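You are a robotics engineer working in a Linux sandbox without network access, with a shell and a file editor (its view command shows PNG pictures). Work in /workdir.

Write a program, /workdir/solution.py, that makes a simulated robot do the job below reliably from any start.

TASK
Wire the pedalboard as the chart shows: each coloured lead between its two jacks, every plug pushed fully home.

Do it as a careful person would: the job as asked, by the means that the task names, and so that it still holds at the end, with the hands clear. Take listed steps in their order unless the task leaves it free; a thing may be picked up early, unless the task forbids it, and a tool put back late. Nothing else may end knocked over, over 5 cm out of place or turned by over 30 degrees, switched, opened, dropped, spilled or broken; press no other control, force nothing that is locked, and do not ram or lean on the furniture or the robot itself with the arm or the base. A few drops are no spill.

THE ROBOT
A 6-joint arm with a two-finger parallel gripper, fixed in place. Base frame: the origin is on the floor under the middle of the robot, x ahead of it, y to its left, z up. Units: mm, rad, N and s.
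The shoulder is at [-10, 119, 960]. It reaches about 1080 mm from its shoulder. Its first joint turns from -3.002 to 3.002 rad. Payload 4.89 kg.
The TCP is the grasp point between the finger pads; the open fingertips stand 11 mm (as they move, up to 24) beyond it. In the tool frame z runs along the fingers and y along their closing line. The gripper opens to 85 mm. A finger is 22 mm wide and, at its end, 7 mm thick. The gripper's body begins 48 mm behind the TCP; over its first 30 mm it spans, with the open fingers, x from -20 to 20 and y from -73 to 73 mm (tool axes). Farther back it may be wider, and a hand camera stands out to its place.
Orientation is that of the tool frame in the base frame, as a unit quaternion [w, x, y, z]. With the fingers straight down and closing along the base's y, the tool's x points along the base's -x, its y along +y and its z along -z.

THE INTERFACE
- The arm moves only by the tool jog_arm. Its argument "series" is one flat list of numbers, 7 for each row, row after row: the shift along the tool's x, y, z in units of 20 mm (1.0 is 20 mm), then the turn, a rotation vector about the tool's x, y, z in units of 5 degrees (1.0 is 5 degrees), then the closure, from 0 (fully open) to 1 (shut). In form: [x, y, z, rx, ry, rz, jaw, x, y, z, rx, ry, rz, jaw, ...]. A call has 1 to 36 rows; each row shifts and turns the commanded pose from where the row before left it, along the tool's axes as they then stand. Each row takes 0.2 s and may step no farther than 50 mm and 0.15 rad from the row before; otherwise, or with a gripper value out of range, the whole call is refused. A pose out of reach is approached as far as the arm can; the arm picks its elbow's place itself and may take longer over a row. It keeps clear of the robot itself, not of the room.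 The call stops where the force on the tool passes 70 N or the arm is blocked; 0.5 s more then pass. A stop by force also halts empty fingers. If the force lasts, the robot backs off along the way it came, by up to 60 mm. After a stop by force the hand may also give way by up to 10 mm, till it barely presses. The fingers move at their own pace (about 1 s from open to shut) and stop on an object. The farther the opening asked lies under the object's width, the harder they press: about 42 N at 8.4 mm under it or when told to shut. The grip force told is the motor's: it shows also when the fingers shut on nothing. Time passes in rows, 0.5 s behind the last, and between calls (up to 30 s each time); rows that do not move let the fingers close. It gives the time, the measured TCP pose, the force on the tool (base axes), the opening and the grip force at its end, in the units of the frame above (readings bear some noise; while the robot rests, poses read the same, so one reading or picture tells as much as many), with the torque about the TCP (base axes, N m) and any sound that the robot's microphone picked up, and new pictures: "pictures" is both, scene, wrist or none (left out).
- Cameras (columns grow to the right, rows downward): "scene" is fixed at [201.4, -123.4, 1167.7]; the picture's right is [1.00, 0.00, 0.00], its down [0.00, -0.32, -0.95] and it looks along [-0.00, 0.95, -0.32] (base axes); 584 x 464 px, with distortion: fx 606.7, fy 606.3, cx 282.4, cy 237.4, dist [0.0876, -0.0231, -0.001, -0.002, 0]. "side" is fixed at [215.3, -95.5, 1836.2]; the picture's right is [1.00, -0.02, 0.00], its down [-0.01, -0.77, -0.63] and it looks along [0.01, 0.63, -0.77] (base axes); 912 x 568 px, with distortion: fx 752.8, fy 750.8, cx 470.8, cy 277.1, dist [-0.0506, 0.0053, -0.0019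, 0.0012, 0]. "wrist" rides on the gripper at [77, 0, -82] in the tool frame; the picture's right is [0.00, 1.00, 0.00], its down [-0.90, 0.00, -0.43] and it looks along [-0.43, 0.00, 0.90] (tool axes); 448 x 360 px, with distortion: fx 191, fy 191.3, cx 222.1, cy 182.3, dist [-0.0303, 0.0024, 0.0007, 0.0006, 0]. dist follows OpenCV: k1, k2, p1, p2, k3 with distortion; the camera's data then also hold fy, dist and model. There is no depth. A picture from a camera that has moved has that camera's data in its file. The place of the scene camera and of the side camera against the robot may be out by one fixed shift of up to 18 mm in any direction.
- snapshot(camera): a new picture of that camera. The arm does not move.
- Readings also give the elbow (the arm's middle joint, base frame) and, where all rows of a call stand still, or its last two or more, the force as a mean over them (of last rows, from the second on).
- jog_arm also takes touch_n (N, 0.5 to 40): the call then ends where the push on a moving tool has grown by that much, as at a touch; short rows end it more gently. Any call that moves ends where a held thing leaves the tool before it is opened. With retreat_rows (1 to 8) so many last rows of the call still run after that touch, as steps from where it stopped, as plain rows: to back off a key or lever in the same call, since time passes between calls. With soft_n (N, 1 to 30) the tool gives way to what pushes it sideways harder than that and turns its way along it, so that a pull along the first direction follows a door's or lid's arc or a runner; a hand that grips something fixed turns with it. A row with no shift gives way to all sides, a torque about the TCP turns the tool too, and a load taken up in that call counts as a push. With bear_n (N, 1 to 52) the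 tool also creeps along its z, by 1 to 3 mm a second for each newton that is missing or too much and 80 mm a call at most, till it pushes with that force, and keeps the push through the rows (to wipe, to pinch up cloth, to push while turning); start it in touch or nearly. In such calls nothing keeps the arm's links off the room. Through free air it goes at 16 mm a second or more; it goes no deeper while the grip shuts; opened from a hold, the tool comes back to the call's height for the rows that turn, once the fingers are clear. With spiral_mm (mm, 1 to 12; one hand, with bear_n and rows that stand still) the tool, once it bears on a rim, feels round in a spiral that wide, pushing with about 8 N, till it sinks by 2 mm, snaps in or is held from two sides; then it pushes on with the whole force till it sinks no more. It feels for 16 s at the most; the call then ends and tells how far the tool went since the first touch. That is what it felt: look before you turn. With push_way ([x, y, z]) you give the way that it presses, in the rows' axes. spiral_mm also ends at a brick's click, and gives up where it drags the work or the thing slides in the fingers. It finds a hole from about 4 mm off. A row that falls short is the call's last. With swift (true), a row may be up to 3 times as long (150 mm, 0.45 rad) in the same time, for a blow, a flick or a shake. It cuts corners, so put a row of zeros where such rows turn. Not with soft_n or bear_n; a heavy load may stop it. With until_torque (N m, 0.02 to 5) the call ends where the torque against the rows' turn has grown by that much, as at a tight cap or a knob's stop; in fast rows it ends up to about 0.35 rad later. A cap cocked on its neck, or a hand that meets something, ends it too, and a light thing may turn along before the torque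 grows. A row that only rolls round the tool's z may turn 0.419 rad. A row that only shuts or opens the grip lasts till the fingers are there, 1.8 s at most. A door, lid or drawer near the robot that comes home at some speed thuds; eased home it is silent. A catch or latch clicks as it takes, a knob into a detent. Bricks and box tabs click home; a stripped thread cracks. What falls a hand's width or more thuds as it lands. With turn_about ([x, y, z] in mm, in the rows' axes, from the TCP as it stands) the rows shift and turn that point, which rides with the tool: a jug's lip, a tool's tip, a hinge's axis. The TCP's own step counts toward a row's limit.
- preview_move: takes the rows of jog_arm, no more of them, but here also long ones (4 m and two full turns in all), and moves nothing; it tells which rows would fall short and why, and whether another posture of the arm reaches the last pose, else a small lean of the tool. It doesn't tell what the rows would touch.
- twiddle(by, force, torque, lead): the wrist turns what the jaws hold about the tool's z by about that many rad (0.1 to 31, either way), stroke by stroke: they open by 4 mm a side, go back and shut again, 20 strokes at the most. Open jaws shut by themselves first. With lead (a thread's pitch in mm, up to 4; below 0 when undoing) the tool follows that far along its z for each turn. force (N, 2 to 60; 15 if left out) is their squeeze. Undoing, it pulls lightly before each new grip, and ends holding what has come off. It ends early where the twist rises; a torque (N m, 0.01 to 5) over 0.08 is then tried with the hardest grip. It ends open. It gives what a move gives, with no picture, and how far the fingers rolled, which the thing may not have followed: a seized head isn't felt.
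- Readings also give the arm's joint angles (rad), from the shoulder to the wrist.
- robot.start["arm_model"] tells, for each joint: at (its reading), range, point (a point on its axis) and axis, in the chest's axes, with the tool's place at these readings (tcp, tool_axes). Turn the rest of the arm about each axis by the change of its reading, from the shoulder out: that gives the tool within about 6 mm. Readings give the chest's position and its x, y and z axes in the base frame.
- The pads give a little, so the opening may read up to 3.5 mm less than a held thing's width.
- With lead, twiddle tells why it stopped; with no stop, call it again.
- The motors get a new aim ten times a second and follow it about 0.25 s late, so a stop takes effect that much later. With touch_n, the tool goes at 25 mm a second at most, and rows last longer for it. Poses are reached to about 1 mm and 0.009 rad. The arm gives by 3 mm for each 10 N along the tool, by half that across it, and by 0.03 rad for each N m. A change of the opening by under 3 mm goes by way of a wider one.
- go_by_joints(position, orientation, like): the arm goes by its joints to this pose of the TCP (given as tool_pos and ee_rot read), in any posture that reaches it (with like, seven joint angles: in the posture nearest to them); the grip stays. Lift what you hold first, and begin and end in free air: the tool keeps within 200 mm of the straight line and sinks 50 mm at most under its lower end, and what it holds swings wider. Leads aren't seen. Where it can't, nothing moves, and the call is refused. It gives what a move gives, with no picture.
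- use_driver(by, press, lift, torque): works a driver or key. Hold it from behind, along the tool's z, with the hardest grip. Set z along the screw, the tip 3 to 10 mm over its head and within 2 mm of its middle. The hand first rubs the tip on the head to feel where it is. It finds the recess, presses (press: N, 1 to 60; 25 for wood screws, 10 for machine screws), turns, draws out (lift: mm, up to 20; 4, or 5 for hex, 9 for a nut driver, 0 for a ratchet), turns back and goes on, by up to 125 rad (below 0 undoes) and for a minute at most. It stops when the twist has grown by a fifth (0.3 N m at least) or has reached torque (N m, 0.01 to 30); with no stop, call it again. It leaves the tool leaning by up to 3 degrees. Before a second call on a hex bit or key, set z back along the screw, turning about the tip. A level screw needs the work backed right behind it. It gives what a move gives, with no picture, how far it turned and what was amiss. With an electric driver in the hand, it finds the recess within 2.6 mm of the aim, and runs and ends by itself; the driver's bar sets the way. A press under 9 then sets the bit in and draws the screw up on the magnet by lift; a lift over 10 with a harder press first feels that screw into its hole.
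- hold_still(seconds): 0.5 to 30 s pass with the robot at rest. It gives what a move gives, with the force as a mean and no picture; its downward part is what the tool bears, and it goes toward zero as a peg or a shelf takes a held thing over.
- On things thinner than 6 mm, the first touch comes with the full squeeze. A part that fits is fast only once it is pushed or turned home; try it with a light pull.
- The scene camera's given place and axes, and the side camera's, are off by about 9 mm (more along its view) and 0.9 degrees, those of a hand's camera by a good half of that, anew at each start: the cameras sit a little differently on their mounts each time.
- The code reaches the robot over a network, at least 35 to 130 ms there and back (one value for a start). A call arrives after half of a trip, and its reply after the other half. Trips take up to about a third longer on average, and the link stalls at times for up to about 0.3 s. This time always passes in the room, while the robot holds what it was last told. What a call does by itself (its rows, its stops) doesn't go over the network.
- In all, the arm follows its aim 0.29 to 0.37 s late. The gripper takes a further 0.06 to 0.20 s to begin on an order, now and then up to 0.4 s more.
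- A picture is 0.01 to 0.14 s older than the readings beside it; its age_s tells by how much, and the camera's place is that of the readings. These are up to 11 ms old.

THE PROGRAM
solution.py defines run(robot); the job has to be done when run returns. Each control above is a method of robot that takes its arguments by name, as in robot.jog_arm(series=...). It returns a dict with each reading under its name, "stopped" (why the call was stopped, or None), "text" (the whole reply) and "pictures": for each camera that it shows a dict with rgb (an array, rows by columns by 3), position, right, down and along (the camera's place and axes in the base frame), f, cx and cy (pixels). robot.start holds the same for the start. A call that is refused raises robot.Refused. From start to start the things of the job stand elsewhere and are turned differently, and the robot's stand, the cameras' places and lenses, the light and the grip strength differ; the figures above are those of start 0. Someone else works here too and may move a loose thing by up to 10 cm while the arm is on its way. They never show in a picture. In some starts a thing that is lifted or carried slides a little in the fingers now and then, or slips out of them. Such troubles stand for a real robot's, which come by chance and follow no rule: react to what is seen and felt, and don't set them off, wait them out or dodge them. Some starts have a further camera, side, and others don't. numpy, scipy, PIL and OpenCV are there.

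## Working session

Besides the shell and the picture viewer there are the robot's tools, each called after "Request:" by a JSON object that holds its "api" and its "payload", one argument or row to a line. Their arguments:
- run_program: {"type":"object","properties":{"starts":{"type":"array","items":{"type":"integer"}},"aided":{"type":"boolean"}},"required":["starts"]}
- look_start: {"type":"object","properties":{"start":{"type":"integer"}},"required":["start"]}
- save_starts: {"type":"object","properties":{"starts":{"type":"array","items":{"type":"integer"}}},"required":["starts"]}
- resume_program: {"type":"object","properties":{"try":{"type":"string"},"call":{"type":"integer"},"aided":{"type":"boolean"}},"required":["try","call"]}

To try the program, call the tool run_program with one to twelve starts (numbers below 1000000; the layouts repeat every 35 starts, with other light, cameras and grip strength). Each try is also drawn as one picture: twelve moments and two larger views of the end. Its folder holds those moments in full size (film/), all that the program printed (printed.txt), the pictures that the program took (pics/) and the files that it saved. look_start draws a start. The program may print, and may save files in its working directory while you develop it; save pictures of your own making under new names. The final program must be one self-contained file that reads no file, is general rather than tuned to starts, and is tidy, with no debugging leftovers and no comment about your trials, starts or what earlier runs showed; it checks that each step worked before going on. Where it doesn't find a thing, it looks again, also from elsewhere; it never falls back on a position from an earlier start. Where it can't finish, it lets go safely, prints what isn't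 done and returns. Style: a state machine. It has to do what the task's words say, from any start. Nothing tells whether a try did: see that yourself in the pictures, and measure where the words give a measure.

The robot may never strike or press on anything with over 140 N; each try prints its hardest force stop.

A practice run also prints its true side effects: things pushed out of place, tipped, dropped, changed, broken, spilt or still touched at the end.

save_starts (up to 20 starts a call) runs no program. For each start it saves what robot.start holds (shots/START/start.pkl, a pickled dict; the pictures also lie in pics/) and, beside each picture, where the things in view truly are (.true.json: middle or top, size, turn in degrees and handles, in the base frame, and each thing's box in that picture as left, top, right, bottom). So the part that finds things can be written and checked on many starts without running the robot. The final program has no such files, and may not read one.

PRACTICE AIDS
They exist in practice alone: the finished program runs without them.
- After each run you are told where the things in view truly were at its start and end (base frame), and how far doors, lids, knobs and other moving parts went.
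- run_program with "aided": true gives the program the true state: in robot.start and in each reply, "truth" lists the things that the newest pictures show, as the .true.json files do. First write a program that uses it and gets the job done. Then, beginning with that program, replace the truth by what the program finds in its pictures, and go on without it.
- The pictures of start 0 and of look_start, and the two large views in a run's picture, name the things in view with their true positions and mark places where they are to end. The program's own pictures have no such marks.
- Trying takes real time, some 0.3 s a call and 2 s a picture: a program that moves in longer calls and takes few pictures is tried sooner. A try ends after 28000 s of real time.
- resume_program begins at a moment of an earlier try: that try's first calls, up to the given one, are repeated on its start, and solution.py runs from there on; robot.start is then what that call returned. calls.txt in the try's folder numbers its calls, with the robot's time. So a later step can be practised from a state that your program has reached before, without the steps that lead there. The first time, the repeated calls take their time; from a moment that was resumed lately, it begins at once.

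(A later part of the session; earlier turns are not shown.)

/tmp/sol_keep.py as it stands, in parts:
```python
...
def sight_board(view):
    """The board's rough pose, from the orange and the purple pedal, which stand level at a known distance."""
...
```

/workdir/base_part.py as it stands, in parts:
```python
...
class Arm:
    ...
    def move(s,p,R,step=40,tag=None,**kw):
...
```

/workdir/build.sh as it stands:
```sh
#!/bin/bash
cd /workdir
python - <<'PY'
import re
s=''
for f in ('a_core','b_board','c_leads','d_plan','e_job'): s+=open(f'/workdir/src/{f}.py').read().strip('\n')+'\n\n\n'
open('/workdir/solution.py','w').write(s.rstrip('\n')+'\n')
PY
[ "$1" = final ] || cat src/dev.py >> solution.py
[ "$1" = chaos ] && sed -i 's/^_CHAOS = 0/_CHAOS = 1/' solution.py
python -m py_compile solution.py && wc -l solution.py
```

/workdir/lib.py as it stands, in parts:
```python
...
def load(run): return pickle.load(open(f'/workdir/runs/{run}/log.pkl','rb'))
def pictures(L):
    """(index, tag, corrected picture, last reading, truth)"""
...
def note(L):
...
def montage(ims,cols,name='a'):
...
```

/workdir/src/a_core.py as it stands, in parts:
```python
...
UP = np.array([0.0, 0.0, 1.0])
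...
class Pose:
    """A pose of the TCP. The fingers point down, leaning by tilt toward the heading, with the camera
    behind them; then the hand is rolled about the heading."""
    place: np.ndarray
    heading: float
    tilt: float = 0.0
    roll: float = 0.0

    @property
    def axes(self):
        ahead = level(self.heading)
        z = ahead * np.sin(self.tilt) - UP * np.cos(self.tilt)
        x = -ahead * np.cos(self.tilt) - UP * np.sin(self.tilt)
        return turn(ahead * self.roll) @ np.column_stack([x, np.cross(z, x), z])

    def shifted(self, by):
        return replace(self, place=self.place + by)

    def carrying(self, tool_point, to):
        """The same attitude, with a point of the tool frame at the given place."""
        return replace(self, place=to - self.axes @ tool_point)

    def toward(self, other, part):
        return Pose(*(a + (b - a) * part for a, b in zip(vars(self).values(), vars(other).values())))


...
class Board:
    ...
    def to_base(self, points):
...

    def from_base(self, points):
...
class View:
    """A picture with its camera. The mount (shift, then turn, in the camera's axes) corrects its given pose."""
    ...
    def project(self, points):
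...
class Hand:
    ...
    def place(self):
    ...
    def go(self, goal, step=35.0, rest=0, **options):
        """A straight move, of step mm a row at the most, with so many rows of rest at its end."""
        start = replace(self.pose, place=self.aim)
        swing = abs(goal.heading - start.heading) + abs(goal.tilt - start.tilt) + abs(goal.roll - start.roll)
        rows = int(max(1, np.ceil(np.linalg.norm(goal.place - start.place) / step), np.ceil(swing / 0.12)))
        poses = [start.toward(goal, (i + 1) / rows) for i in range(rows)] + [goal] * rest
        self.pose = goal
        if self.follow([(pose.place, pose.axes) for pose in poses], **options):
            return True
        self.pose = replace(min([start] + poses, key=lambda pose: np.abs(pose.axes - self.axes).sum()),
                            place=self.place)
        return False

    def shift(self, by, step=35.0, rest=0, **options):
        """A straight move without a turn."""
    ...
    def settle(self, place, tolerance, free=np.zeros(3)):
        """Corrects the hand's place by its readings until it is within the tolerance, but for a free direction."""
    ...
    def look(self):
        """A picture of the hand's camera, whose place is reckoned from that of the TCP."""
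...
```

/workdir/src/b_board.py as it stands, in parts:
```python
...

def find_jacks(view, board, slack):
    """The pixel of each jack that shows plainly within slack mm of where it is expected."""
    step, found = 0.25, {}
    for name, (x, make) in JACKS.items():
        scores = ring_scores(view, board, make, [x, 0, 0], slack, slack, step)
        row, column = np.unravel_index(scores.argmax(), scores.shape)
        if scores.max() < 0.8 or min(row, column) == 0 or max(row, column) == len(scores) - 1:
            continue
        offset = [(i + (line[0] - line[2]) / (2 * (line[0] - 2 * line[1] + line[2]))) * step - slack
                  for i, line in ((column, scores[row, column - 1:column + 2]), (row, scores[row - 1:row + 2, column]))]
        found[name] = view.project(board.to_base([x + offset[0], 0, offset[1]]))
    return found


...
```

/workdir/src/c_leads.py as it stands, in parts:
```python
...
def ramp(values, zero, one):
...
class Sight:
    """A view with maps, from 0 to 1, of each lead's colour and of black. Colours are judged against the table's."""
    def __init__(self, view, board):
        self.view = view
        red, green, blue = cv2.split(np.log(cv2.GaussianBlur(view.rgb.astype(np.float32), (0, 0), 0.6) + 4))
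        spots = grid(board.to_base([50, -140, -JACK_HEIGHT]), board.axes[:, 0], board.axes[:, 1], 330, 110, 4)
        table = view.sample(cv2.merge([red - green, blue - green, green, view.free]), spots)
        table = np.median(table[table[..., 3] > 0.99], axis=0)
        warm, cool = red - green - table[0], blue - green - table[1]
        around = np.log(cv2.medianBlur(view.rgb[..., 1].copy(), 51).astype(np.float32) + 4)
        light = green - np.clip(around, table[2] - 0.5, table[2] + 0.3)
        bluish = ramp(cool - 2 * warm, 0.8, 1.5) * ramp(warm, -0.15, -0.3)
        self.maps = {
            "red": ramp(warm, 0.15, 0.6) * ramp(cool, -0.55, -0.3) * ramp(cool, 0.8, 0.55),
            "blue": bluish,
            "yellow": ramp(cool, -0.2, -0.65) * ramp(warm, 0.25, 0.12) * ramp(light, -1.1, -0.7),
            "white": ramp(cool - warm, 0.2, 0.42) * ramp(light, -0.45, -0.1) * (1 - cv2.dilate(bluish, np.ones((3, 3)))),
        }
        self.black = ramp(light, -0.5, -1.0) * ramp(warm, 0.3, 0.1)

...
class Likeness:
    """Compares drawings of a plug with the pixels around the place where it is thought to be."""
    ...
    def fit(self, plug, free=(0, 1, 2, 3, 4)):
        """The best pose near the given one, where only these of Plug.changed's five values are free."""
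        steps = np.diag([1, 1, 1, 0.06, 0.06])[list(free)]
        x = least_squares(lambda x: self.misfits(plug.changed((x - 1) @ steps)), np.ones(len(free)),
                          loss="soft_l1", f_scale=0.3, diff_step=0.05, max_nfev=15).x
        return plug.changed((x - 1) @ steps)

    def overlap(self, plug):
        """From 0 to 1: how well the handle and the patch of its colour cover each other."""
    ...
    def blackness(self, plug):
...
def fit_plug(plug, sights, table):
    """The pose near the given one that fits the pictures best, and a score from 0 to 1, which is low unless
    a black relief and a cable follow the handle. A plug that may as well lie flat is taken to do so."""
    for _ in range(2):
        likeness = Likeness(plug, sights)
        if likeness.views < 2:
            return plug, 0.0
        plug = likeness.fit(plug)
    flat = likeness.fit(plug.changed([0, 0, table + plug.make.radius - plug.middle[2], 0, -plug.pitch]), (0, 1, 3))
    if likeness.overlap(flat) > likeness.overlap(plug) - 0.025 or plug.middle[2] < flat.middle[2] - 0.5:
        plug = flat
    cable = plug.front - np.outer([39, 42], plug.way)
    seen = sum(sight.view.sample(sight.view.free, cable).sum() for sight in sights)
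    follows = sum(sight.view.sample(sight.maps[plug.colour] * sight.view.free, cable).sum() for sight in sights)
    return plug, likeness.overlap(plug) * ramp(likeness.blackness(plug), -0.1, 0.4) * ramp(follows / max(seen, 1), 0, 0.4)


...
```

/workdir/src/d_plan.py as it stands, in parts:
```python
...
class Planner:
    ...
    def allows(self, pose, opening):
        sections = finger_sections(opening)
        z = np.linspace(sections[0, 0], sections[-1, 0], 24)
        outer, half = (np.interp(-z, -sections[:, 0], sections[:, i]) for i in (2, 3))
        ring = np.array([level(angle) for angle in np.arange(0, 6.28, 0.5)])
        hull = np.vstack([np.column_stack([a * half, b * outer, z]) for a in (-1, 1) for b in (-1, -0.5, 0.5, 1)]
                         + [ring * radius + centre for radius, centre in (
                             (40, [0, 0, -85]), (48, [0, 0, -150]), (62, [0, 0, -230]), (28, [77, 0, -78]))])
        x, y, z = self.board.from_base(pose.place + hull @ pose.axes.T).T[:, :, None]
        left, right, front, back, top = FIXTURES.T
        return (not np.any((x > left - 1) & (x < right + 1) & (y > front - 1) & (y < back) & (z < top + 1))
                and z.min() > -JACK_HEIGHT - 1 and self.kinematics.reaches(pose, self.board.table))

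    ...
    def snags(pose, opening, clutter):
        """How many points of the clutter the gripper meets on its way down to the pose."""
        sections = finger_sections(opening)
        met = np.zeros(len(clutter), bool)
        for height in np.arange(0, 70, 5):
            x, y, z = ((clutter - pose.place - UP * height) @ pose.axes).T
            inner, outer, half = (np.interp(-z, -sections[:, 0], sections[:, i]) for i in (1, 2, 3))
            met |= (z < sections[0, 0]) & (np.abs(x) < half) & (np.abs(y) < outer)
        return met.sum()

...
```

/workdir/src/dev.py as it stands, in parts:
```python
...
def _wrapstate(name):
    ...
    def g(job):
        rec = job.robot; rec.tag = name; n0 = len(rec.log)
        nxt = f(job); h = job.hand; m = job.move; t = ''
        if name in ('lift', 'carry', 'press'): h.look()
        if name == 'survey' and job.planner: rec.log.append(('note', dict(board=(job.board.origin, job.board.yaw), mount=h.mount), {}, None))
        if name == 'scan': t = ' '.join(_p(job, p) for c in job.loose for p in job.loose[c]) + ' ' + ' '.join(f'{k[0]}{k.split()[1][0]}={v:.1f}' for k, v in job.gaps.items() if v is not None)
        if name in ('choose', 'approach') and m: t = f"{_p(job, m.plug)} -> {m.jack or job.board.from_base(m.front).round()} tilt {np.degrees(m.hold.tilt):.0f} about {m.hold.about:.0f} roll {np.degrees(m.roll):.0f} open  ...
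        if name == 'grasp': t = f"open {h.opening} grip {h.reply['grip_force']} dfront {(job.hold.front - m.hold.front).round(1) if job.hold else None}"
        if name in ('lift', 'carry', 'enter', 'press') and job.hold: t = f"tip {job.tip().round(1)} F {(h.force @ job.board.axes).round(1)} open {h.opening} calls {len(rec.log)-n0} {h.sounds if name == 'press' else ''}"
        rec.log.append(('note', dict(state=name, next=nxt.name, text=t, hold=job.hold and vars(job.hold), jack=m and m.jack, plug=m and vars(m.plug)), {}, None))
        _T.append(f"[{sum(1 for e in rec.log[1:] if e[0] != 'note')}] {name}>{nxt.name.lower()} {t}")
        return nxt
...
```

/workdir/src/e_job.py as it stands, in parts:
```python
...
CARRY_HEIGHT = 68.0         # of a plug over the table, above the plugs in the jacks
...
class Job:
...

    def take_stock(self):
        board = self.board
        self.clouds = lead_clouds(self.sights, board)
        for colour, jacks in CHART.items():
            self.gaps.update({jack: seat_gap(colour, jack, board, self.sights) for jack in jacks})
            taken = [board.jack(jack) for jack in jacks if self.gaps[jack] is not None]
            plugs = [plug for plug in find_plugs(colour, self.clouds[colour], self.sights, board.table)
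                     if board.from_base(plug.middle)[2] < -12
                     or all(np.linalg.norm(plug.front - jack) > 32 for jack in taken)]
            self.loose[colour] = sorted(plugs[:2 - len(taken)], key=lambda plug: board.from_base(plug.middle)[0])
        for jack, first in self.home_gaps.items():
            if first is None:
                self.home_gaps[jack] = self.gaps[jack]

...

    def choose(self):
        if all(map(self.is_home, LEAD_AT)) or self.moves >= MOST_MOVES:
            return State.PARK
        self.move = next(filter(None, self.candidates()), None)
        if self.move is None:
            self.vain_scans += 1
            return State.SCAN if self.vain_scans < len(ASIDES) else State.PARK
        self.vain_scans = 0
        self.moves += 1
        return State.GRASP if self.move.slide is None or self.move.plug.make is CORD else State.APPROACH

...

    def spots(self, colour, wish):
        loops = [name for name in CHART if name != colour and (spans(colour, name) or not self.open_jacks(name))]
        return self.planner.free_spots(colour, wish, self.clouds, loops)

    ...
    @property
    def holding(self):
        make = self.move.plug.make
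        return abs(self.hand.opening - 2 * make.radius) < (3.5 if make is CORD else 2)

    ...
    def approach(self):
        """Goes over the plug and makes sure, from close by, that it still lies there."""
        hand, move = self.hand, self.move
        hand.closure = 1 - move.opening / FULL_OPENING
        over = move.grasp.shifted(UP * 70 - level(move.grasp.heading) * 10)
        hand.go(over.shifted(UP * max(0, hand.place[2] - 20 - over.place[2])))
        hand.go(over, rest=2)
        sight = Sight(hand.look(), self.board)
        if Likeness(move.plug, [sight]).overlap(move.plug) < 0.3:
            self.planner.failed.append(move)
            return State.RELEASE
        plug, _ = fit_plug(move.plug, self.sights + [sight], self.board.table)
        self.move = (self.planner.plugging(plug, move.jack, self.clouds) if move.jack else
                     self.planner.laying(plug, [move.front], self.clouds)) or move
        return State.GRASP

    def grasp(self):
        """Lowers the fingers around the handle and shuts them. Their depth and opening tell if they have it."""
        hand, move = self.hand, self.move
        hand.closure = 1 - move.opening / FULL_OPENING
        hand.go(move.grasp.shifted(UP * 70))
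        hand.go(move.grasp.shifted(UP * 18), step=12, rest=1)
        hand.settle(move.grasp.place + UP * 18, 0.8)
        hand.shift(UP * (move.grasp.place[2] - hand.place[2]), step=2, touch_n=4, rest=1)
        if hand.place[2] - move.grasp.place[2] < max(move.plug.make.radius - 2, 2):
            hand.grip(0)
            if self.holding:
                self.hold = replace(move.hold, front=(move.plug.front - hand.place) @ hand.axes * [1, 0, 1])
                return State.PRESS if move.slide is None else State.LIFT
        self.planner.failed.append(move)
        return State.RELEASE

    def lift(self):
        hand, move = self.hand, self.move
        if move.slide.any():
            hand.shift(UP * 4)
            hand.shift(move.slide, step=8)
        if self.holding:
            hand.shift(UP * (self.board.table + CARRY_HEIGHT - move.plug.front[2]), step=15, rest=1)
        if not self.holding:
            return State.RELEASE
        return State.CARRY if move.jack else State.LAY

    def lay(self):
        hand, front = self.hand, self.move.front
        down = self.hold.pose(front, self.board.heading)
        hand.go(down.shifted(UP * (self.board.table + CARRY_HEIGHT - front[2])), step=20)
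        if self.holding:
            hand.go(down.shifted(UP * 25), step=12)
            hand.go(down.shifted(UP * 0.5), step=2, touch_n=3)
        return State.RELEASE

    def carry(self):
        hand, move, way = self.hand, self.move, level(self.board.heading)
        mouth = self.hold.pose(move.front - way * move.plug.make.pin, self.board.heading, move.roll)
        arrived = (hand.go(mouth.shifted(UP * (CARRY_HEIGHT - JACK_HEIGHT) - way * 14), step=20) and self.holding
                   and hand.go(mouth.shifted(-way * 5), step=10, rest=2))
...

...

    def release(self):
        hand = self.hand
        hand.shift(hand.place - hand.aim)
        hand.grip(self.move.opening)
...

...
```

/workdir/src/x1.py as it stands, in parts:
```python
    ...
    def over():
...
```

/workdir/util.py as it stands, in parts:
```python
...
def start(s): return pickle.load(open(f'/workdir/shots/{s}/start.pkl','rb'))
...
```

```bash
cd /workdir && python - <<'E'
def sub(f,a,b):
    s=open(f).read(); assert s.count(a)==1,(f,a,s.count(a)); open(f,'w').write(s.replace(a,b))
A,Bd,C,D,J='src/a_core.py','src/b_board.py','src/c_leads.py','src/d_plan.py','src/e_job.py'
sub(A,'''    @property
    def force(self):
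        return np.array(self.reply["wrist_force"], float)

''','')
sub('src/dev.py',"(h.force @ job.board.axes)","(np.array(h.reply['wrist_force']) @ job.board.axes)")
sub(A,'''        poses = [start.toward(goal, (i + 1) / rows) for i in range(rows)] + [goal] * rest
''','''        aligned = np.allclose(start.axes, self.aim_axes, atol=0.015)
        poses = [start.toward(goal, i / rows) for i in range(int(aligned), rows + 1)] + [goal] * rest
''')
sub(Bd,'''        offset = [(i + (line[0] - line[2]) / (2 * (line[0] - 2 * line[1] + line[2]))) * step - slack
                  for i, line in ((column, scores[row, column - 1:column + 2]), (row, scores[row - 1:row + 2, column]))]
        found[name] = view.project(board.to_base([x + offset[0], 0, offset[1]]))
''','''        right = (column + summit(*scores[row, column - 1:column + 2])) * step - slack
        up = (row + summit(*scores[row - 1:row + 2, column])) * step - slack
        found[name] = view.project(board.to_base([x + right, 0, up]))
''')
sub(Bd,'''def find_jacks(''','''def summit(before, best, after):
    """Where a parabola through three neighbouring scores peaks, counted from the middle one."""
    return (after - before) / (2 * max(2 * best - before - after, 1e-9))


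def find_jacks(''')
sub(C,'''        self.maps = {''','''        not_blue = 1 - cv2.dilate(bluish, np.ones((3, 3)))
        self.maps = {''')
sub(C,''' * (1 - cv2.dilate(bluish, np.ones((3, 3)))),''',''' * not_blue,''')
sub(C,'''        steps = np.diag(''','''        if not self.size.size:
            return plug
        steps = np.diag(''')
sub(C,'''    return plug, likeness.overlap(plug) * ramp(likeness.blackness(plug), -0.1, 0.4) * ramp(follows / max(seen, 1), 0, 0.4)
''','''    trailed = ramp(likeness.blackness(plug), -0.1, 0.4) * ramp(follows / max(seen, 1), 0, 0.4)
    return plug, likeness.overlap(plug) * trailed
''')
sub(D,"inner, outer, half = (np.interp(-z, -sections[:, 0], sections[:, i]) for i in (1, 2, 3))","outer, half = (np.interp(-z, -sections[:, 0], sections[:, i]) for i in (2, 3))")
sub(J,'''        hand.go(over.shifted(UP * max(0, hand.place[2] - 20 - over.place[2])))
        hand.go(over, rest=2)
        sight = Sight(hand.look(), self.board)
        if Likeness(move.plug, [sight]).overlap(move.plug) < 0.3:
''','''        arrived = hand.go(over.shifted(UP * max(0, hand.place[2] - 20 - over.place[2]))) and hand.go(over, rest=2)
        sight = Sight(hand.look(), self.board)
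        if not arrived or Likeness(move.plug, [sight]).overlap(move.plug) < 0.3:
''')
sub(J,'''        hand.go(move.grasp.shifted(UP * 70))
        hand.go(move.grasp.shifted(UP * 18), step=12, rest=1)
        hand.settle(move.grasp.place + UP * 18, 0.8)
        hand.shift(UP * (move.grasp.place[2] - hand.place[2]), step=2, touch_n=4, rest=1)
        if hand.place[2] - move.grasp.place[2] <''','''        if hand.go(move.grasp.shifted(UP * 70)) and hand.go(move.grasp.shifted(UP * 18), step=12, rest=1):
            hand.settle(move.grasp.place + UP * 18, 0.8)
            hand.shift(UP * (move.grasp.place[2] - hand.place[2]), step=2, touch_n=4, rest=1)
        if hand.place[2] - move.grasp.place[2] <''')
sub(J,'''        hand.go(down.shifted(UP * (self.board.table + CARRY_HEIGHT - front[2])), step=20)
        if self.holding:
            hand.go(down.shifted(UP * 25), step=12)
            hand.go(down.shifted(UP * 0.5), step=2, touch_n=3)
''','''        if hand.go(down.shifted(UP * (self.board.table + CARRY_HEIGHT - front[2])), step=20) and self.holding:
            hand.go(down.shifted(UP * 25), step=12)
        if self.holding:
            hand.shift(UP * (down.place[2] + 0.5 - hand.aim[2]), step=2, touch_n=3)
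''')
sub(J,'''    def lift(self):
''','''    def lift(self):
        """Slides the plug out from under other leads, and raises it."""
''')
sub(J,'''    def lay(self):
''','''    def lay(self):
        """Sets the plug down at its spot; where the hand is stopped on the way, right there."""
''')
sub(J,'''    def carry(self):
''','''    def carry(self):
        """Brings the pin's tip just before the jack, from above."""
''')
sub(J,'''    def release(self):
''','''    def release(self):
        """Eases off, opens the fingers no farther than they were, and rises clear of the plugs."""
''')
sub(J,'''    def take_stock(self):
''','''    def take_stock(self):
        """Works out from the scan's pictures which plugs are in their jacks and where the others lie."""
''')
sub(J,'''    def spots(self, colour, wish):
''','''    def spots(self, colour, wish):
        """Places to lay a plug of this lead, outside the loops of leads that are wired or will be before it."""
''')
sub(J,'''    def choose(self):
''','''    def choose(self):
        """Takes the most urgent move; with none, looks again from other places."""
''')
sub(J,'''    def holding(self):
''','''    def holding(self):
        """True if the fingers stand as far apart as the move's plug is thick."""
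''')
E
./build.sh final; awk 'length>120{print FILENAME": "FNR": "length}' solution.py; python -m pyflakes solution.py 2>&1 | head; python - <<'E'
import ast,re
s=open('/workdir/solution.py').read()
t=ast.parse(s); names=set()
for n in ast.walk(t):
    if isinstance(n,(ast.FunctionDef,ast.ClassDef)): names.add(n.name)
    if isinstance(n,ast.Name) and isinstance(n.ctx,ast.Store): names.add(n.id)
    if isinstance(n,ast.Attribute) and isinstance(n.ctx,ast.Store): names.add(n.attr)
print([n for n in names if len(re.findall(r'\b'+n+r'\b',s))<2])
E
./build.sh
```

```text
1256 solution.py
python3.13: No module named pyflakes
['approach', 'survey', 'park', 'enter', 'carry', 'put_back', 'lift', 'press', 'locate', 'choose']
1315 solution.py
```

Request:
{"api": "run_program", "payload": {
  "starts": [108,64,65,66,67,68,69,70]
}}

```text
start 108: the program ran to its end; ended at 773 s after 557 calls; force stops 0; side effects: none; picture: runs/018_start108/film.png
truly, at the start (base frame, mm): red patch lead middle [386.0, 421.0, 743.0]; red plug middle [386.0, 525.0, 747.0], turned -18.0 degrees; red plug middle [444.0, 507.0, 747.0], turned -18.0 degrees; blue patch lead middle [865.0, 405.0, 743.0]; blue plug middle [813.0, 495.0, 747.0], turned 13.0 degrees; blue plug middle [871.0, 509.0, 747.0], turned 13.0 degrees; yellow power lead middle [603.0, 476.0, 746.0]; yellow plug middle [573.0, 563.0, 745.0], turned -1.0 degrees; yellow plug middle [633.0, 562.0, 745.0], turned -1.0 degrees; white power lead middle [592.0, 402.0, 743.0]; white plug middle [573.0, 493.0, 745.0], turned -7.0 degrees; white plug middle [632.0, 487.0, 745.0], turned -7.0 degrees; brown mailer right inner wall middle [246.0, 501.0, 741.0], turned to -0.0 degrees (shut 90.0, open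 0.0); tuner box middle [300.0, 616.0, 748.0], turned 5.0 degrees; brown mailer right wall top middle [210.0, 501.0, 741.0], turned to -0.0 degrees (shut 90.0, open 0.0); brown mailer right outer wall middle [173.0, 501.0, 741.0], turned to -0.0 degrees (shut 90.0, open 0.0)
truly, at the end (base frame, mm): red patch lead middle [585.0, 514.0, 772.0]; red plug middle [501.0, 603.0, 782.0], turned 0.0 degrees; red plug middle [671.0, 603.0, 782.0], turned 0.0 degrees; blue patch lead middle [778.0, 505.0, 768.0]; blue plug middle [743.0, 603.0, 782.0], turned 0.0 degrees; blue plug middle [812.0, 603.0, 782.0], turned 1.0 degrees; yellow power lead middle [512.0, 508.0, 769.0]; yellow plug middle [465.0, 592.0, 782.0], turned 0.0 degrees; yellow plug middle [554.0, 592.0, 782.0], turned 0.0 degrees; white power lead middle [663.0, 507.0, 766.0]; white plug middle [618.0, 592.0, 782.0], turned 0.0 degrees; white plug middle [707.0, 592.0, 781.0], turned 0.0 degrees; tuner box middle [300.0, 616.0, 748.0], turned 5.0 degrees; brown mailer right inner wall middle [246.0, 501.0, 741.0], turned to -0.0 degrees (shut 90.0, open 0.0); brown mailer right wall top middle [210.0, 501.0, 741.0], turned to -0.0 degrees (shut 90.0, open 0.0)
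truly, parts that move: brown mailer right inner wall turns from 90 (shut) to 0 (open) degrees: -0 at the start, -0 to -0 on the way, -0 at the end; brown mailer right wall top turns from 90 (shut) to 0 (open) degrees: -0 at the start, -0 to -0 on the way, -0 at the end; brown mailer right outer wall turns from 90 (shut) to 0 (open) degrees: -0 at the start, -0 to -0 on the way, -0 at the end
All leads are wired and pushed home.
moves 13 snaps 8

start 64: the program ran to its end; ended at 668 s after 465 calls; force stops 0; side effects: none; picture: runs/018_start64/film.png
truly, at the start (base frame, mm): red patch lead middle [124.0, 567.0, 747.0]; red plug middle [19.0, 576.0, 747.0], turned 68.0 degrees; red plug middle [45.0, 630.0, 747.0], turned 68.0 degrees; blue patch lead middle [384.0, 813.0, 743.0]; blue plug middle [293.0, 862.0, 747.0], turned 45.0 degrees; blue plug middle [335.0, 904.0, 747.0], turned 45.0 degrees; yellow power lead middle [184.0, 611.0, 744.0]; yellow plug middle [110.0, 657.0, 746.0], turned 37.0 degrees; yellow plug middle [141.0, 697.0, 745.0], turned 45.0 degrees; white power lead middle [284.0, 753.0, 743.0]; white plug middle [197.0, 788.0, 745.0], turned 49.0 degrees; white plug middle [237.0, 834.0, 745.0], turned 49.0 degrees; tuner box middle [-153.0, 577.0, 748.0], turned 50.0 degrees; brown mailer right back ear middle [-232.0, 454.0, 741.0], turned to 0.0 degrees (shut 90.0, open 0.0); plectrum tin middle [-224.0, 626.0, 748.0], turned 38.0 degrees; brown mailer right lid wing middle [-296.0, 510.0, 741.0], turned to 0.0 degrees (shut 90.0, open 0.0)
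truly, at the end (base frame, mm): red patch lead middle [106.0, 721.0, 778.0]; red plug middle [-2.0, 710.0, 782.0], turned 45.0 degrees; red plug middle [119.0, 830.0, 782.0], turned 46.0 degrees; blue patch lead middle [262.0, 837.0, 768.0]; blue plug middle [170.0, 881.0, 782.0], turned 45.0 degrees; blue plug middle [218.0, 930.0, 782.0], turned 45.0 degrees; yellow power lead middle [77.0, 702.0, 772.0]; yellow plug middle [-19.0, 678.0, 782.0], turned 49.0 degrees; yellow plug middle [43.0, 740.0, 782.0], turned 45.0 degrees; white power lead middle [180.0, 755.0, 768.0]; white plug middle [88.0, 785.0, 782.0], turned 45.0 degrees; white plug middle [151.0, 848.0, 782.0], turned 46.0 degrees; tuner box middle [-153.0, 577.0, 748.0], turned 50.0 degrees; brown mailer right inner wall middle [-109.0, 458.0, 741.0], turned to -0.0 degrees (shut 90.0, open 0.0); wiring chart middle [-78.0, 995.0, 873.0], turned 48.0 degrees
truly, parts that move: brown mailer right back ear turns from 90 (shut) to 0 (open) degrees: 0 at the start, 0 to 0 on the way, 0 at the end; brown mailer right lid wing turns from 90 (shut) to 0 (open) degrees: 0 at the start, 0 to 0 on the way, 0 at the end; brown mailer right inner wall turns from 90 (shut) to 0 (open) degrees: -0 at the start, -0 to -0 on the way, -0 at the end; brown mailer right wall top turns from 90 (shut) to 0 (open) degrees: -0 at the start, -0 to -0 on the way, -0 at the end; brown mailer right outer wall turns from 90 (shut) to 0 (open) degrees: -0 at the start, -0 to -0 on the way, -0 at the end
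All leads are wired and pushed home.
moves 11 snaps 8

start 65: the program ran to its end; ended at 693 s after 491 calls; force stops 0; side effects: none; picture: runs/018_start65/film.png
truly, at the start (base frame, mm): red patch lead middle [114.0, 526.0, 743.0]; red plug middle [73.0, 621.0, 747.0], turned 6.0 degrees; red plug middle [133.0, 628.0, 747.0], turned 7.0 degrees; blue patch lead middle [472.0, 763.0, 743.0]; blue plug middle [370.0, 779.0, 747.0], turned 64.0 degrees; blue plug middle [397.0, 833.0, 747.0], turned 64.0 degrees; yellow power lead middle [276.0, 660.0, 743.0]; yellow plug middle [186.0, 684.0, 745.0], turned 56.0 degrees; yellow plug middle [220.0, 734.0, 745.0], turned 56.0 degrees; white power lead middle [319.0, 747.0, 743.0]; white plug middle [241.0, 798.0, 745.0], turned 38.0 degrees; white plug middle [288.0, 835.0, 745.0], turned 38.0 degrees
truly, at the end (base frame, mm): red patch lead middle [192.0, 709.0, 769.0]; red plug middle [69.0, 710.0, 782.0], turned 45.0 degrees; red plug middle [190.0, 830.0, 782.0], turned 45.0 degrees; blue patch lead middle [334.0, 837.0, 767.0]; blue plug middle [241.0, 881.0, 782.0], turned 45.0 degrees; blue plug middle [289.0, 930.0, 782.0], turned 45.0 degrees; yellow power lead middle [144.0, 647.0, 771.0]; yellow plug middle [51.0, 677.0, 782.0], turned 45.0 degrees; yellow plug middle [114.0, 740.0, 782.0], turned 46.0 degrees; white power lead middle [250.0, 756.0, 765.0]; white plug middle [159.0, 785.0, 782.0], turned 45.0 degrees; white plug middle [222.0, 848.0, 782.0], turned 45.0 degrees; tuner box middle [-82.0, 577.0, 748.0], turned 50.0 degrees; brown mailer right inner wall middle [-39.0, 458.0, 741.0], turned to -0.0 degrees (shut 90.0, open 0.0); wiring chart middle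 [-18.0, 977.0, 873.0], turned 44.0 degrees
truly, parts that move: brown mailer right inner wall turns from 90 (shut) to 0 (open) degrees: -0 at the start, -0 to -0 on the way, -0 at the end; brown mailer right wall top turns from 90 (shut) to 0 (open) degrees: -0 at the start, -0 to -0 on the way, -0 at the end; brown mailer right outer wall turns from 90 (shut) to 0 (open) degrees: -0 at the start, -0 to -0 on the way, -0 at the end; brown mailer right front ear turns from 90 (shut) to 0 (open) degrees: -0 at the start, -0 to -0 on the way, -0 at the end
All leads are wired and pushed home.
moves 9 snaps 8

start 66: the program ran to its end; ended at 755 s after 551 calls; force stops 0; side effects: none; picture: runs/018_start66/film.png
truly, at the start (base frame, mm): red patch lead middle [23.0, 441.0, 743.0]; red plug middle [-52.0, 512.0, 747.0], turned 30.0 degrees; red plug middle [0.0, 542.0, 747.0], turned 30.0 degrees; blue patch lead middle [374.0, 660.0, 743.0]; blue plug middle [271.0, 671.0, 747.0], turned 67.0 degrees; blue plug middle [294.0, 726.0, 747.0], turned 67.0 degrees; yellow power lead middle [95.0, 504.0, 743.0]; yellow plug middle [41.0, 580.0, 745.0], turned 17.0 degrees; yellow plug middle [99.0, 597.0, 745.0], turned 17.0 degrees; white power lead middle [231.0, 674.0, 743.0]; white plug middle [156.0, 698.0, 745.0], turned 72.0 degrees; white plug middle [175.0, 755.0, 745.0], turned 72.0 degrees
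truly, at the end (base frame, mm): red patch lead middle [85.0, 601.0, 770.0]; red plug middle [-37.0, 604.0, 782.0], turned 45.0 degrees; red plug middle [83.0, 724.0, 782.0], turned 45.0 degrees; blue patch lead middle [227.0, 731.0, 768.0]; blue plug middle [134.0, 775.0, 782.0], turned 45.0 degrees; blue plug middle [183.0, 824.0, 782.0], turned 45.0 degrees; yellow power lead middle [37.0, 542.0, 765.0]; yellow plug middle [-55.0, 571.0, 782.0], turned 45.0 degrees; yellow plug middle [8.0, 634.0, 782.0], turned 45.0 degrees; white power lead middle [125.0, 639.0, 767.0]; white plug middle [53.0, 679.0, 782.0], turned 45.0 degrees; white plug middle [116.0, 742.0, 781.0], turned 46.0 degrees; tuner box middle [-188.0, 471.0, 748.0], turned 50.0 degrees; brown mailer right inner wall middle [-145.0, 352.0, 741.0], turned to -0.0 degrees (shut 90.0, open 0.0)
truly, parts that move: brown mailer right inner wall turns from 90 (shut) to 0 (open) degrees: -0 at the start, -0 to -0 on the way, -0 at the end; brown mailer right wall top turns from 90 (shut) to 0 (open) degrees: -0 at the start, -0 to -0 on the way, -0 at the end; brown mailer right outer wall turns from 90 (shut) to 0 (open) degrees: -0 at the start, -0 to -0 on the way, -0 at the end
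All leads are wired and pushed home.
moves 13 snaps 8

start 67: the program ran to its end; ended at 798 s after 576 calls; force stops 0; side effects: none; picture: runs/018_start67/film.png
truly, at the start (base frame, mm): red patch lead middle [100.0, 567.0, 743.0]; red plug middle [9.0, 618.0, 747.0], turned 44.0 degrees; red plug middle [53.0, 659.0, 747.0], turned 44.0 degrees; blue patch lead middle [390.0, 778.0, 743.0]; blue plug middle [328.0, 861.0, 747.0], turned 20.0 degrees; blue plug middle [384.0, 881.0, 747.0], turned 20.0 degrees; yellow power lead middle [230.0, 648.0, 743.0]; yellow plug middle [146.0, 689.0, 745.0], turned 46.0 degrees; yellow plug middle [188.0, 731.0, 745.0], turned 46.0 degrees; white power lead middle [305.0, 812.0, 743.0]; white plug middle [224.0, 841.0, 745.0], turned 61.0 degrees; white plug middle [253.0, 894.0, 745.0], turned 61.0 degrees
truly, at the end (base frame, mm): red patch lead middle [156.0, 742.0, 771.0]; red plug middle [34.0, 745.0, 782.0], turned 45.0 degrees; red plug middle [154.0, 866.0, 782.0], turned 45.0 degrees; blue patch lead middle [298.0, 873.0, 767.0]; blue plug middle [205.0, 916.0, 782.0], turned 45.0 degrees; blue plug middle [254.0, 965.0, 782.0], turned 46.0 degrees; yellow power lead middle [108.0, 683.0, 768.0]; yellow plug middle [16.0, 713.0, 782.0], turned 45.0 degrees; yellow plug middle [79.0, 776.0, 782.0], turned 46.0 degrees; white power lead middle [206.0, 784.0, 768.0]; white plug middle [124.0, 821.0, 782.0], turned 46.0 degrees; white plug middle [187.0, 883.0, 782.0], turned 44.0 degrees; tuner box middle [-117.0, 612.0, 748.0], turned 50.0 degrees; brown mailer right inner wall middle [-74.0, 493.0, 741.0], turned to -0.0 degrees (shut 90.0, open 0.0); wiring chart middle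 [-139.0, 927.0, 873.0], turned 46.0 degrees
truly, parts that move: brown mailer right inner wall turns from 90 (shut) to 0 (open) degrees: -0 at the start, -0 to -0 on the way, -0 at the end; brown mailer right lid wing turns from 90 (shut) to 0 (open) degrees: 0 at the start, 0 to 0 on the way, 0 at the end; brown mailer right wall top turns from 90 (shut) to 0 (open) degrees: -0 at the start, -0 to -0 on the way, -0 at the end; brown mailer right outer wall turns from 90 (shut) to 0 (open) degrees: -0 at the start, -0 to -0 on the way, -0 at the end; brown mailer right front ear turns from 90 (shut) to 0 (open) degrees: -0 at the start, -0 to -0 on the way, -0 at the end
All leads are wired and pushed home.
moves 12 snaps 8

start 68: the program ran to its end; ended at 29 s after 18 calls; force stops 1, the hardest at 70 N; side effects: none; picture: runs/018_start68/film.png
truly, at the start (base frame, mm): red patch lead middle [391.0, 476.0, 743.0]; red plug middle [357.0, 573.0, 747.0], turned 3.0 degrees; red plug middle [417.0, 576.0, 747.0], turned 3.0 degrees; blue patch lead middle [758.0, 482.0, 743.0]; blue plug middle [769.0, 585.0, 747.0], turned -23.0 degrees; blue plug middle [824.0, 561.0, 747.0], turned -23.0 degrees; yellow power lead middle [537.0, 451.0, 743.0]; yellow plug middle [517.0, 542.0, 745.0], turned -7.0 degrees; yellow plug middle [577.0, 535.0, 745.0], turned -6.0 degrees; white power lead middle [684.0, 526.0, 743.0]; white plug middle [660.0, 617.0, 745.0], turned -4.0 degrees; white plug middle [720.0, 613.0, 745.0], turned -4.0 degrees; brown mailer right front ear middle [108.0, 467.0, 741.0], turned to -0.0 degrees (shut 90.0, open 0.0); brown mailer right inner wall middle [196.0, 551.0, 741.0], turned to -0.0 degrees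 (shut 90.0, open 0.0); brown mailer right wall top middle [160.0, 551.0, 741.0], turned to -0.0 degrees (shut 90.0, open 0.0); brown mailer right outer wall middle [123.0, 551.0, 741.0], turned to -0.0 degrees (shut 90.0, open 0.0)
truly, at the end (base frame, mm): red patch lead middle [391.0, 476.0, 743.0]; red plug middle [357.0, 573.0, 747.0], turned 3.0 degrees; red plug middle [417.0, 576.0, 747.0], turned 3.0 degrees; blue patch lead middle [758.0, 482.0, 743.0]; blue plug middle [769.0, 585.0, 747.0], turned -23.0 degrees; blue plug middle [824.0, 561.0, 747.0], turned -23.0 degrees; yellow power lead middle [537.0, 451.0, 743.0]; yellow plug middle [517.0, 542.0, 745.0], turned -7.0 degrees; yellow plug middle [577.0, 535.0, 745.0], turned -6.0 degrees; white power lead middle [684.0, 526.0, 743.0]; white plug middle [660.0, 617.0, 745.0], turned -4.0 degrees; white plug middle [720.0, 613.0, 745.0], turned -4.0 degrees; wiring chart middle [624.0, 952.0, 873.0], turned 3.0 degrees; tuner box middle [250.0, 666.0, 748.0], turned 5.0 degrees; plectrum tin middle [235.0, 751.0, 748.0], turned -7.0 degrees
truly, parts that move: brown mailer right front ear turns from 90 (shut) to 0 (open) degrees: -0 at the start, -0 to -0 on the way, -0 at the end; brown mailer right inner wall turns from 90 (shut) to 0 (open) degrees: -0 at the start, -0 to -0 on the way, -0 at the end; brown mailer right wall top turns from 90 (shut) to 0 (open) degrees: -0 at the start, -0 to -0 on the way, -0 at the end; brown mailer right outer wall turns from 90 (shut) to 0 (open) degrees: -0 at the start, -0 to -0 on the way, -0 at the end
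The jacks could not be measured.
Not done: yellow plug in DRIVE 9V, yellow plug in POWER 1, white plug in POWER 3, white plug in ECHO 9V, blue plug in ECHO OUT, blue plug in AMP IN, red plug in DRIVE OUT, red plug in ECHO IN
moves 0 snaps 0

start 69: the program ran to its end; ended at 640 s after 482 calls; force stops 0; side effects: none; picture: runs/018_start69/film.png
truly, at the start (base frame, mm): red patch lead middle [406.0, 441.0, 743.0]; red plug middle [375.0, 540.0, 747.0], turned 0.0 degrees; red plug middle [435.0, 540.0, 747.0], turned 0.0 degrees; blue patch lead middle [768.0, 486.0, 745.0]; blue plug middle [768.0, 590.0, 747.0], turned -15.0 degrees; blue plug middle [826.0, 572.0, 747.0], turned -18.0 degrees; yellow power lead middle [575.0, 445.0, 743.0]; yellow plug middle [516.0, 517.0, 745.0], turned 21.0 degrees; yellow plug middle [572.0, 538.0, 745.0], turned 21.0 degrees; white power lead middle [744.0, 495.0, 743.0]; white plug middle [663.0, 539.0, 745.0], turned 40.0 degrees; white plug middle [710.0, 586.0, 745.0], turned 40.0 degrees; brown mailer right inner wall middle [196.0, 551.0, 741.0], turned to -0.0 degrees (shut 90.0, open 0.0); brown mailer right wall top middle [160.0, 551.0, 741.0], turned to -0.0 degrees (shut 90.0, open 0.0); brown mailer right front ear middle [108.0, 467.0, 741.0], turned to -0.0 degrees (shut 90.0, open 0.0); tuner box middle [250.0, 666.0, 748.0], turned 5.0 degrees
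truly, at the end (base frame, mm): red patch lead middle [535.0, 564.0, 772.0]; red plug middle [451.0, 653.0, 782.0], turned 0.0 degrees; red plug middle [621.0, 653.0, 782.0], turned 0.0 degrees; blue patch lead middle [728.0, 556.0, 767.0]; blue plug middle [693.0, 653.0, 782.0], turned 0.0 degrees; blue plug middle [762.0, 653.0, 782.0], turned 1.0 degrees; yellow power lead middle [459.0, 557.0, 765.0]; yellow plug middle [415.0, 643.0, 782.0], turned 0.0 degrees; yellow plug middle [505.0, 642.0, 781.0], turned 1.0 degrees; white power lead middle [612.0, 557.0, 766.0]; white plug middle [568.0, 642.0, 782.0], turned 0.0 degrees; white plug middle [657.0, 642.0, 782.0], turned 0.0 degrees; tuner box middle [250.0, 666.0, 748.0], turned 5.0 degrees; brown mailer right inner wall middle [196.0, 551.0, 741.0], turned to -0.0 degrees (shut 90.0, open 0.0)
truly, parts that move: brown mailer right inner wall turns from 90 (shut) to 0 (open) degrees: -0 at the start, -0 to -0 on the way, -0 at the end; brown mailer right wall top turns from 90 (shut) to 0 (open) degrees: -0 at the start, -0 to -0 on the way, -0 at the end; brown mailer right front ear turns from 90 (shut) to 0 (open) degrees: -0 at the start, -0 to -0 on the way, -0 at the end; brown mailer right outer wall turns from 90 (shut) to 0 (open) degrees: -0 at the start, -0 to -0 on the way, -0 at the end
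All leads are wired and pushed home.
moves 11 snaps 8

start 70: the program ran to its end; ended at 634 s after 460 calls; force stops 0; side effects: none; picture: runs/018_start70/film.png
truly, at the start (base frame, mm): red patch lead middle [125.0, 491.0, 743.0]; red plug middle [48.0, 561.0, 747.0], turned 31.0 degrees; red plug middle [100.0, 592.0, 747.0], turned 31.0 degrees; blue patch lead middle [427.0, 811.0, 743.0]; blue plug middle [329.0, 842.0, 747.0], turned 55.0 degrees; blue plug middle [363.0, 892.0, 747.0], turned 55.0 degrees; yellow power lead middle [214.0, 639.0, 743.0]; yellow plug middle [131.0, 681.0, 745.0], turned 44.0 degrees; yellow plug middle [174.0, 723.0, 745.0], turned 44.0 degrees; white power lead middle [306.0, 762.0, 743.0]; white plug middle [217.0, 790.0, 745.0], turned 54.0 degrees; white plug middle [252.0, 838.0, 745.0], turned 54.0 degrees; tuner box middle [-117.0, 542.0, 748.0], turned 50.0 degrees; brown mailer right inner wall middle [-74.0, 422.0, 741.0], turned to -0.0 degrees (shut 90.0, open 0.0); plectrum tin middle [-188.0, 591.0, 748.0], turned 38.0 degrees; brown mailer right wall top middle [-100.0, 397.0, 741.0], turned to -0.0 degrees (shut 90.0, open 0.0)
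truly, at the end (base frame, mm): red patch lead middle [156.0, 671.0, 772.0]; red plug middle [34.0, 675.0, 782.0], turned 45.0 degrees; red plug middle [154.0, 795.0, 782.0], turned 45.0 degrees; blue patch lead middle [298.0, 802.0, 767.0]; blue plug middle [205.0, 846.0, 782.0], turned 45.0 degrees; blue plug middle [254.0, 895.0, 782.0], turned 46.0 degrees; yellow power lead middle [108.0, 612.0, 769.0]; yellow plug middle [16.0, 642.0, 782.0], turned 45.0 degrees; yellow plug middle [79.0, 705.0, 782.0], turned 45.0 degrees; white power lead middle [215.0, 721.0, 765.0]; white plug middle [124.0, 750.0, 781.0], turned 45.0 degrees; white plug middle [187.0, 813.0, 782.0], turned 45.0 degrees; tuner box middle [-117.0, 542.0, 748.0], turned 50.0 degrees; brown mailer right inner wall middle [-74.0, 422.0, 741.0], turned to -0.0 degrees (shut 90.0, open 0.0)
truly, parts that move: brown mailer right inner wall turns from 90 (shut) to 0 (open) degrees: -0 at the start, -0 to -0 on the way, -0 at the end; brown mailer right wall top turns from 90 (shut) to 0 (open) degrees: -0 at the start, -0 to -0 on the way, -0 at the end; brown mailer right outer wall turns from 90 (shut) to 0 (open) degrees: -0 at the start, -0 to -0 on the way, -0 at the end
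All leads are wired and pushed home.
moves 11 snaps 8
```

```bash
cd /workdir; cat runs/018_start68/trace.txt; python - <<'E'
from lib import *
L=load('018_start68'); ims=[]
for m,kw,r,t in L:
    if m=='note': continue
    if 'tool_pos' in r: print(m,r['tool_pos'],r.get('stopped'),r['wrist_force'])
    for c,p in r.get('pictures',{}).items():
        b=sight_board(View(p)); print('   ',c,None if b is None else (b.origin.round(),round(np.degrees(b.yaw))))
        if m!='start': ims.append(cv2.resize(p['rgb'],(400,320)))
montage(ims,4)
E
```

```text
[3] locate>survey 
[6] survey>locate 
[9] locate>survey 
[12] survey>locate 
[15] locate>survey 
[18] survey>park 
[18] park>done 
start [285.8, 327.7, 1078.0] None [-0.1, -0.3, 0.9]
    scene (array([498., 616., 810.]), 2)
    wrist (array([576., 707., 743.]), 10)
    side (array([498., 657., 797.]), 4)
    scene (array([493., 613., 816.]), 2)
jog_arm [496.2, 504.1, 1078.8] None [-0.6, -0.3, 0.3]
    wrist (array([586., 718., 704.]), 9)
jog_arm [599.1, 637.7, 793.5] None [2.8, -13.9, 7.9]
    wrist (array([717., 661., 780.]), 47)
jog_arm [596.8, 643.4, 908.7] None [-0.3, 0.0, -0.7]
    scene (array([497., 615., 811.]), 2)
jog_arm [500.0, 505.5, 1041.1] None [0.0, 0.7, -0.6]
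    wrist (array([594., 729., 699.]), 10)
jog_arm [623.3, 644.2, 807.2] stopped in row 12: the force on the tool passed its limit at 70 N (the readings are from after the stop); the commanded pose is now the measured one [-3.7, -2.8, 5.8]
    wrist (array([609., 857., 711.]), 69)
jog_arm [622.9, 644.0, 929.6] None [0.5, -0.9, 0.2]
    scene (array([497., 615., 811.]), 2)
jog_arm [498.7, 506.1, 1041.9] None [0.4, 0.2, 0.9]
    wrist (array([584., 714., 716.]), 10)
jog_arm [628.8, 640.2, 808.7] None [2.9, -8.3, 8.0]
    wrist (array([605., 813., 721.]), 61)
jog_arm [624.9, 644.5, 922.9] None [0.4, 0.7, -0.5]
```

View /workdir/v/a.png

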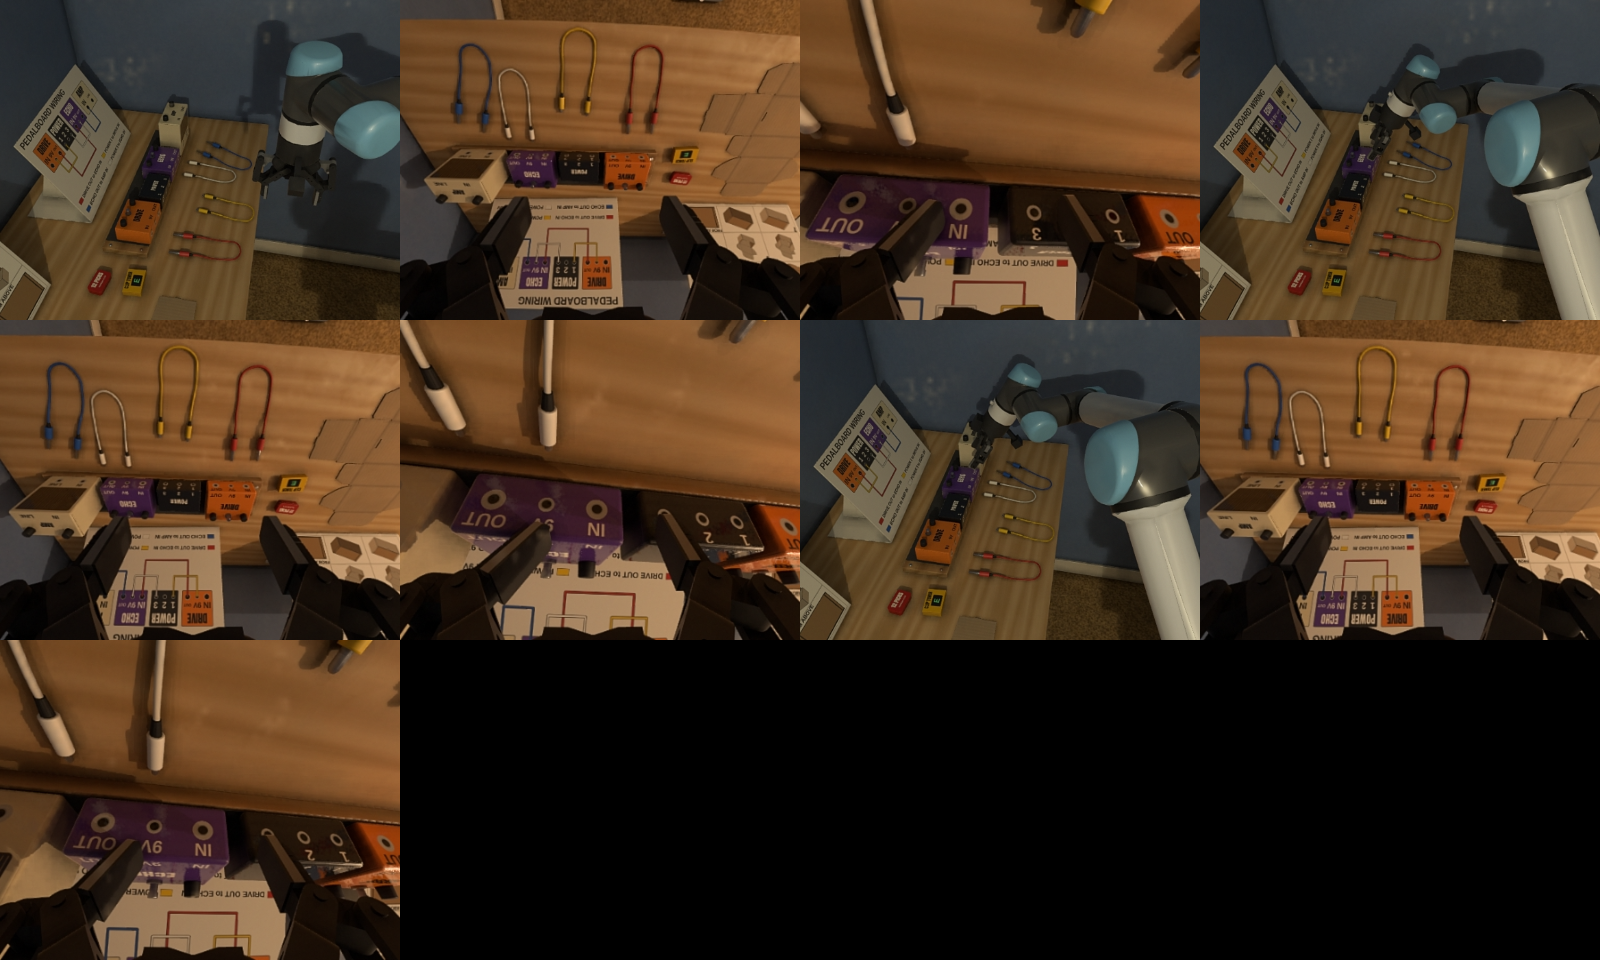

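```bash
cd /workdir && cat > t17.py <<'E'
from lib import *
L=load('018_start68'); p=[r['pictures']['wrist'] for m,kw,r,t in L if m=='snapshot' and 'wrist' in r['pictures']][0]
rgb=p['rgb']; hue,s,v=cv2.split(cv2.cvtColor(cv2.GaussianBlur(rgb,(0,0),1),cv2.COLOR_RGB2HSV))
o=rgb.copy(); o[(hue>=7)&(hue<=16)&(s>195)&(v>60)]=(0,255,0); o[(hue>=125)&(hue<=162)&(s>90)&(v>25)]=(0,255,255)
montage([rgb,o],2)
# statistics of all located views
import glob
for run in sorted(os.listdir('runs')):
    if run[:3]<'012' or not os.path.exists(f'runs/{run}/log.pkl'): continue
    L=load(run)
    try: B,m=note(L)
    except Exception: continue
    P=[x for x in pictures(L) if x[1]=='locate']
    b=sight_board(View(P[-1][2])); print(run[9:],B.from_base(b.origin).round().astype(int),round(np.degrees(b.yaw-B.yaw)),end='; ')
E
python t17.py | tr -s ' '
```

```text
36 [ 1 2 -3] 2; 40 [-2 -4 3] 3; 41 [9 7 1] 2; 43 [-2 8 -4] 1; 44 [-4 10 -9] 3; 45 [ 2 2 -12] 1; 46 [7 3 7] 1; 47 [-6 3 -4] 1; 48 [ 0 4 -11] 2; 49 [ 0 14 -18] 2; 50 [-1 -3 -1] 3; 52 [ 4 0 -4] 1; 53 [ 0 -1 6] 2; 54 [-3 2 1] 3; 55 [ -1 10 -11] 1; 56 [-2 -4 -2] 2; 57 [-4 7 -3] 2; 58 [ 2 -1 9] 1; 59 [4 0 1] 2; 73 [ 1 -4 -5] 2; 76 [5 0 6] 2; 80 [-5 -4 -8] 1; 83 [-3 4 10] 1; 91 [-1 9 -2] 2; 73 [ 0 -9 -2] 2; 60 [8 3 1] 2; 61 [ 2 7 -7] 1; 62 [ 4 -5 -1] 4; 63 [ 3 -4 8] 2; 108 [-1 1 -2] 2; 64 [ -7 6 -13] 2; 65 [-9 -2 -7] 1; 66 [-3 -2 -3] 2; 67 [-3 3 -9] 1; 69 [-6 -4 2] 2; 70 [ 5 -4 4] 3; 
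```

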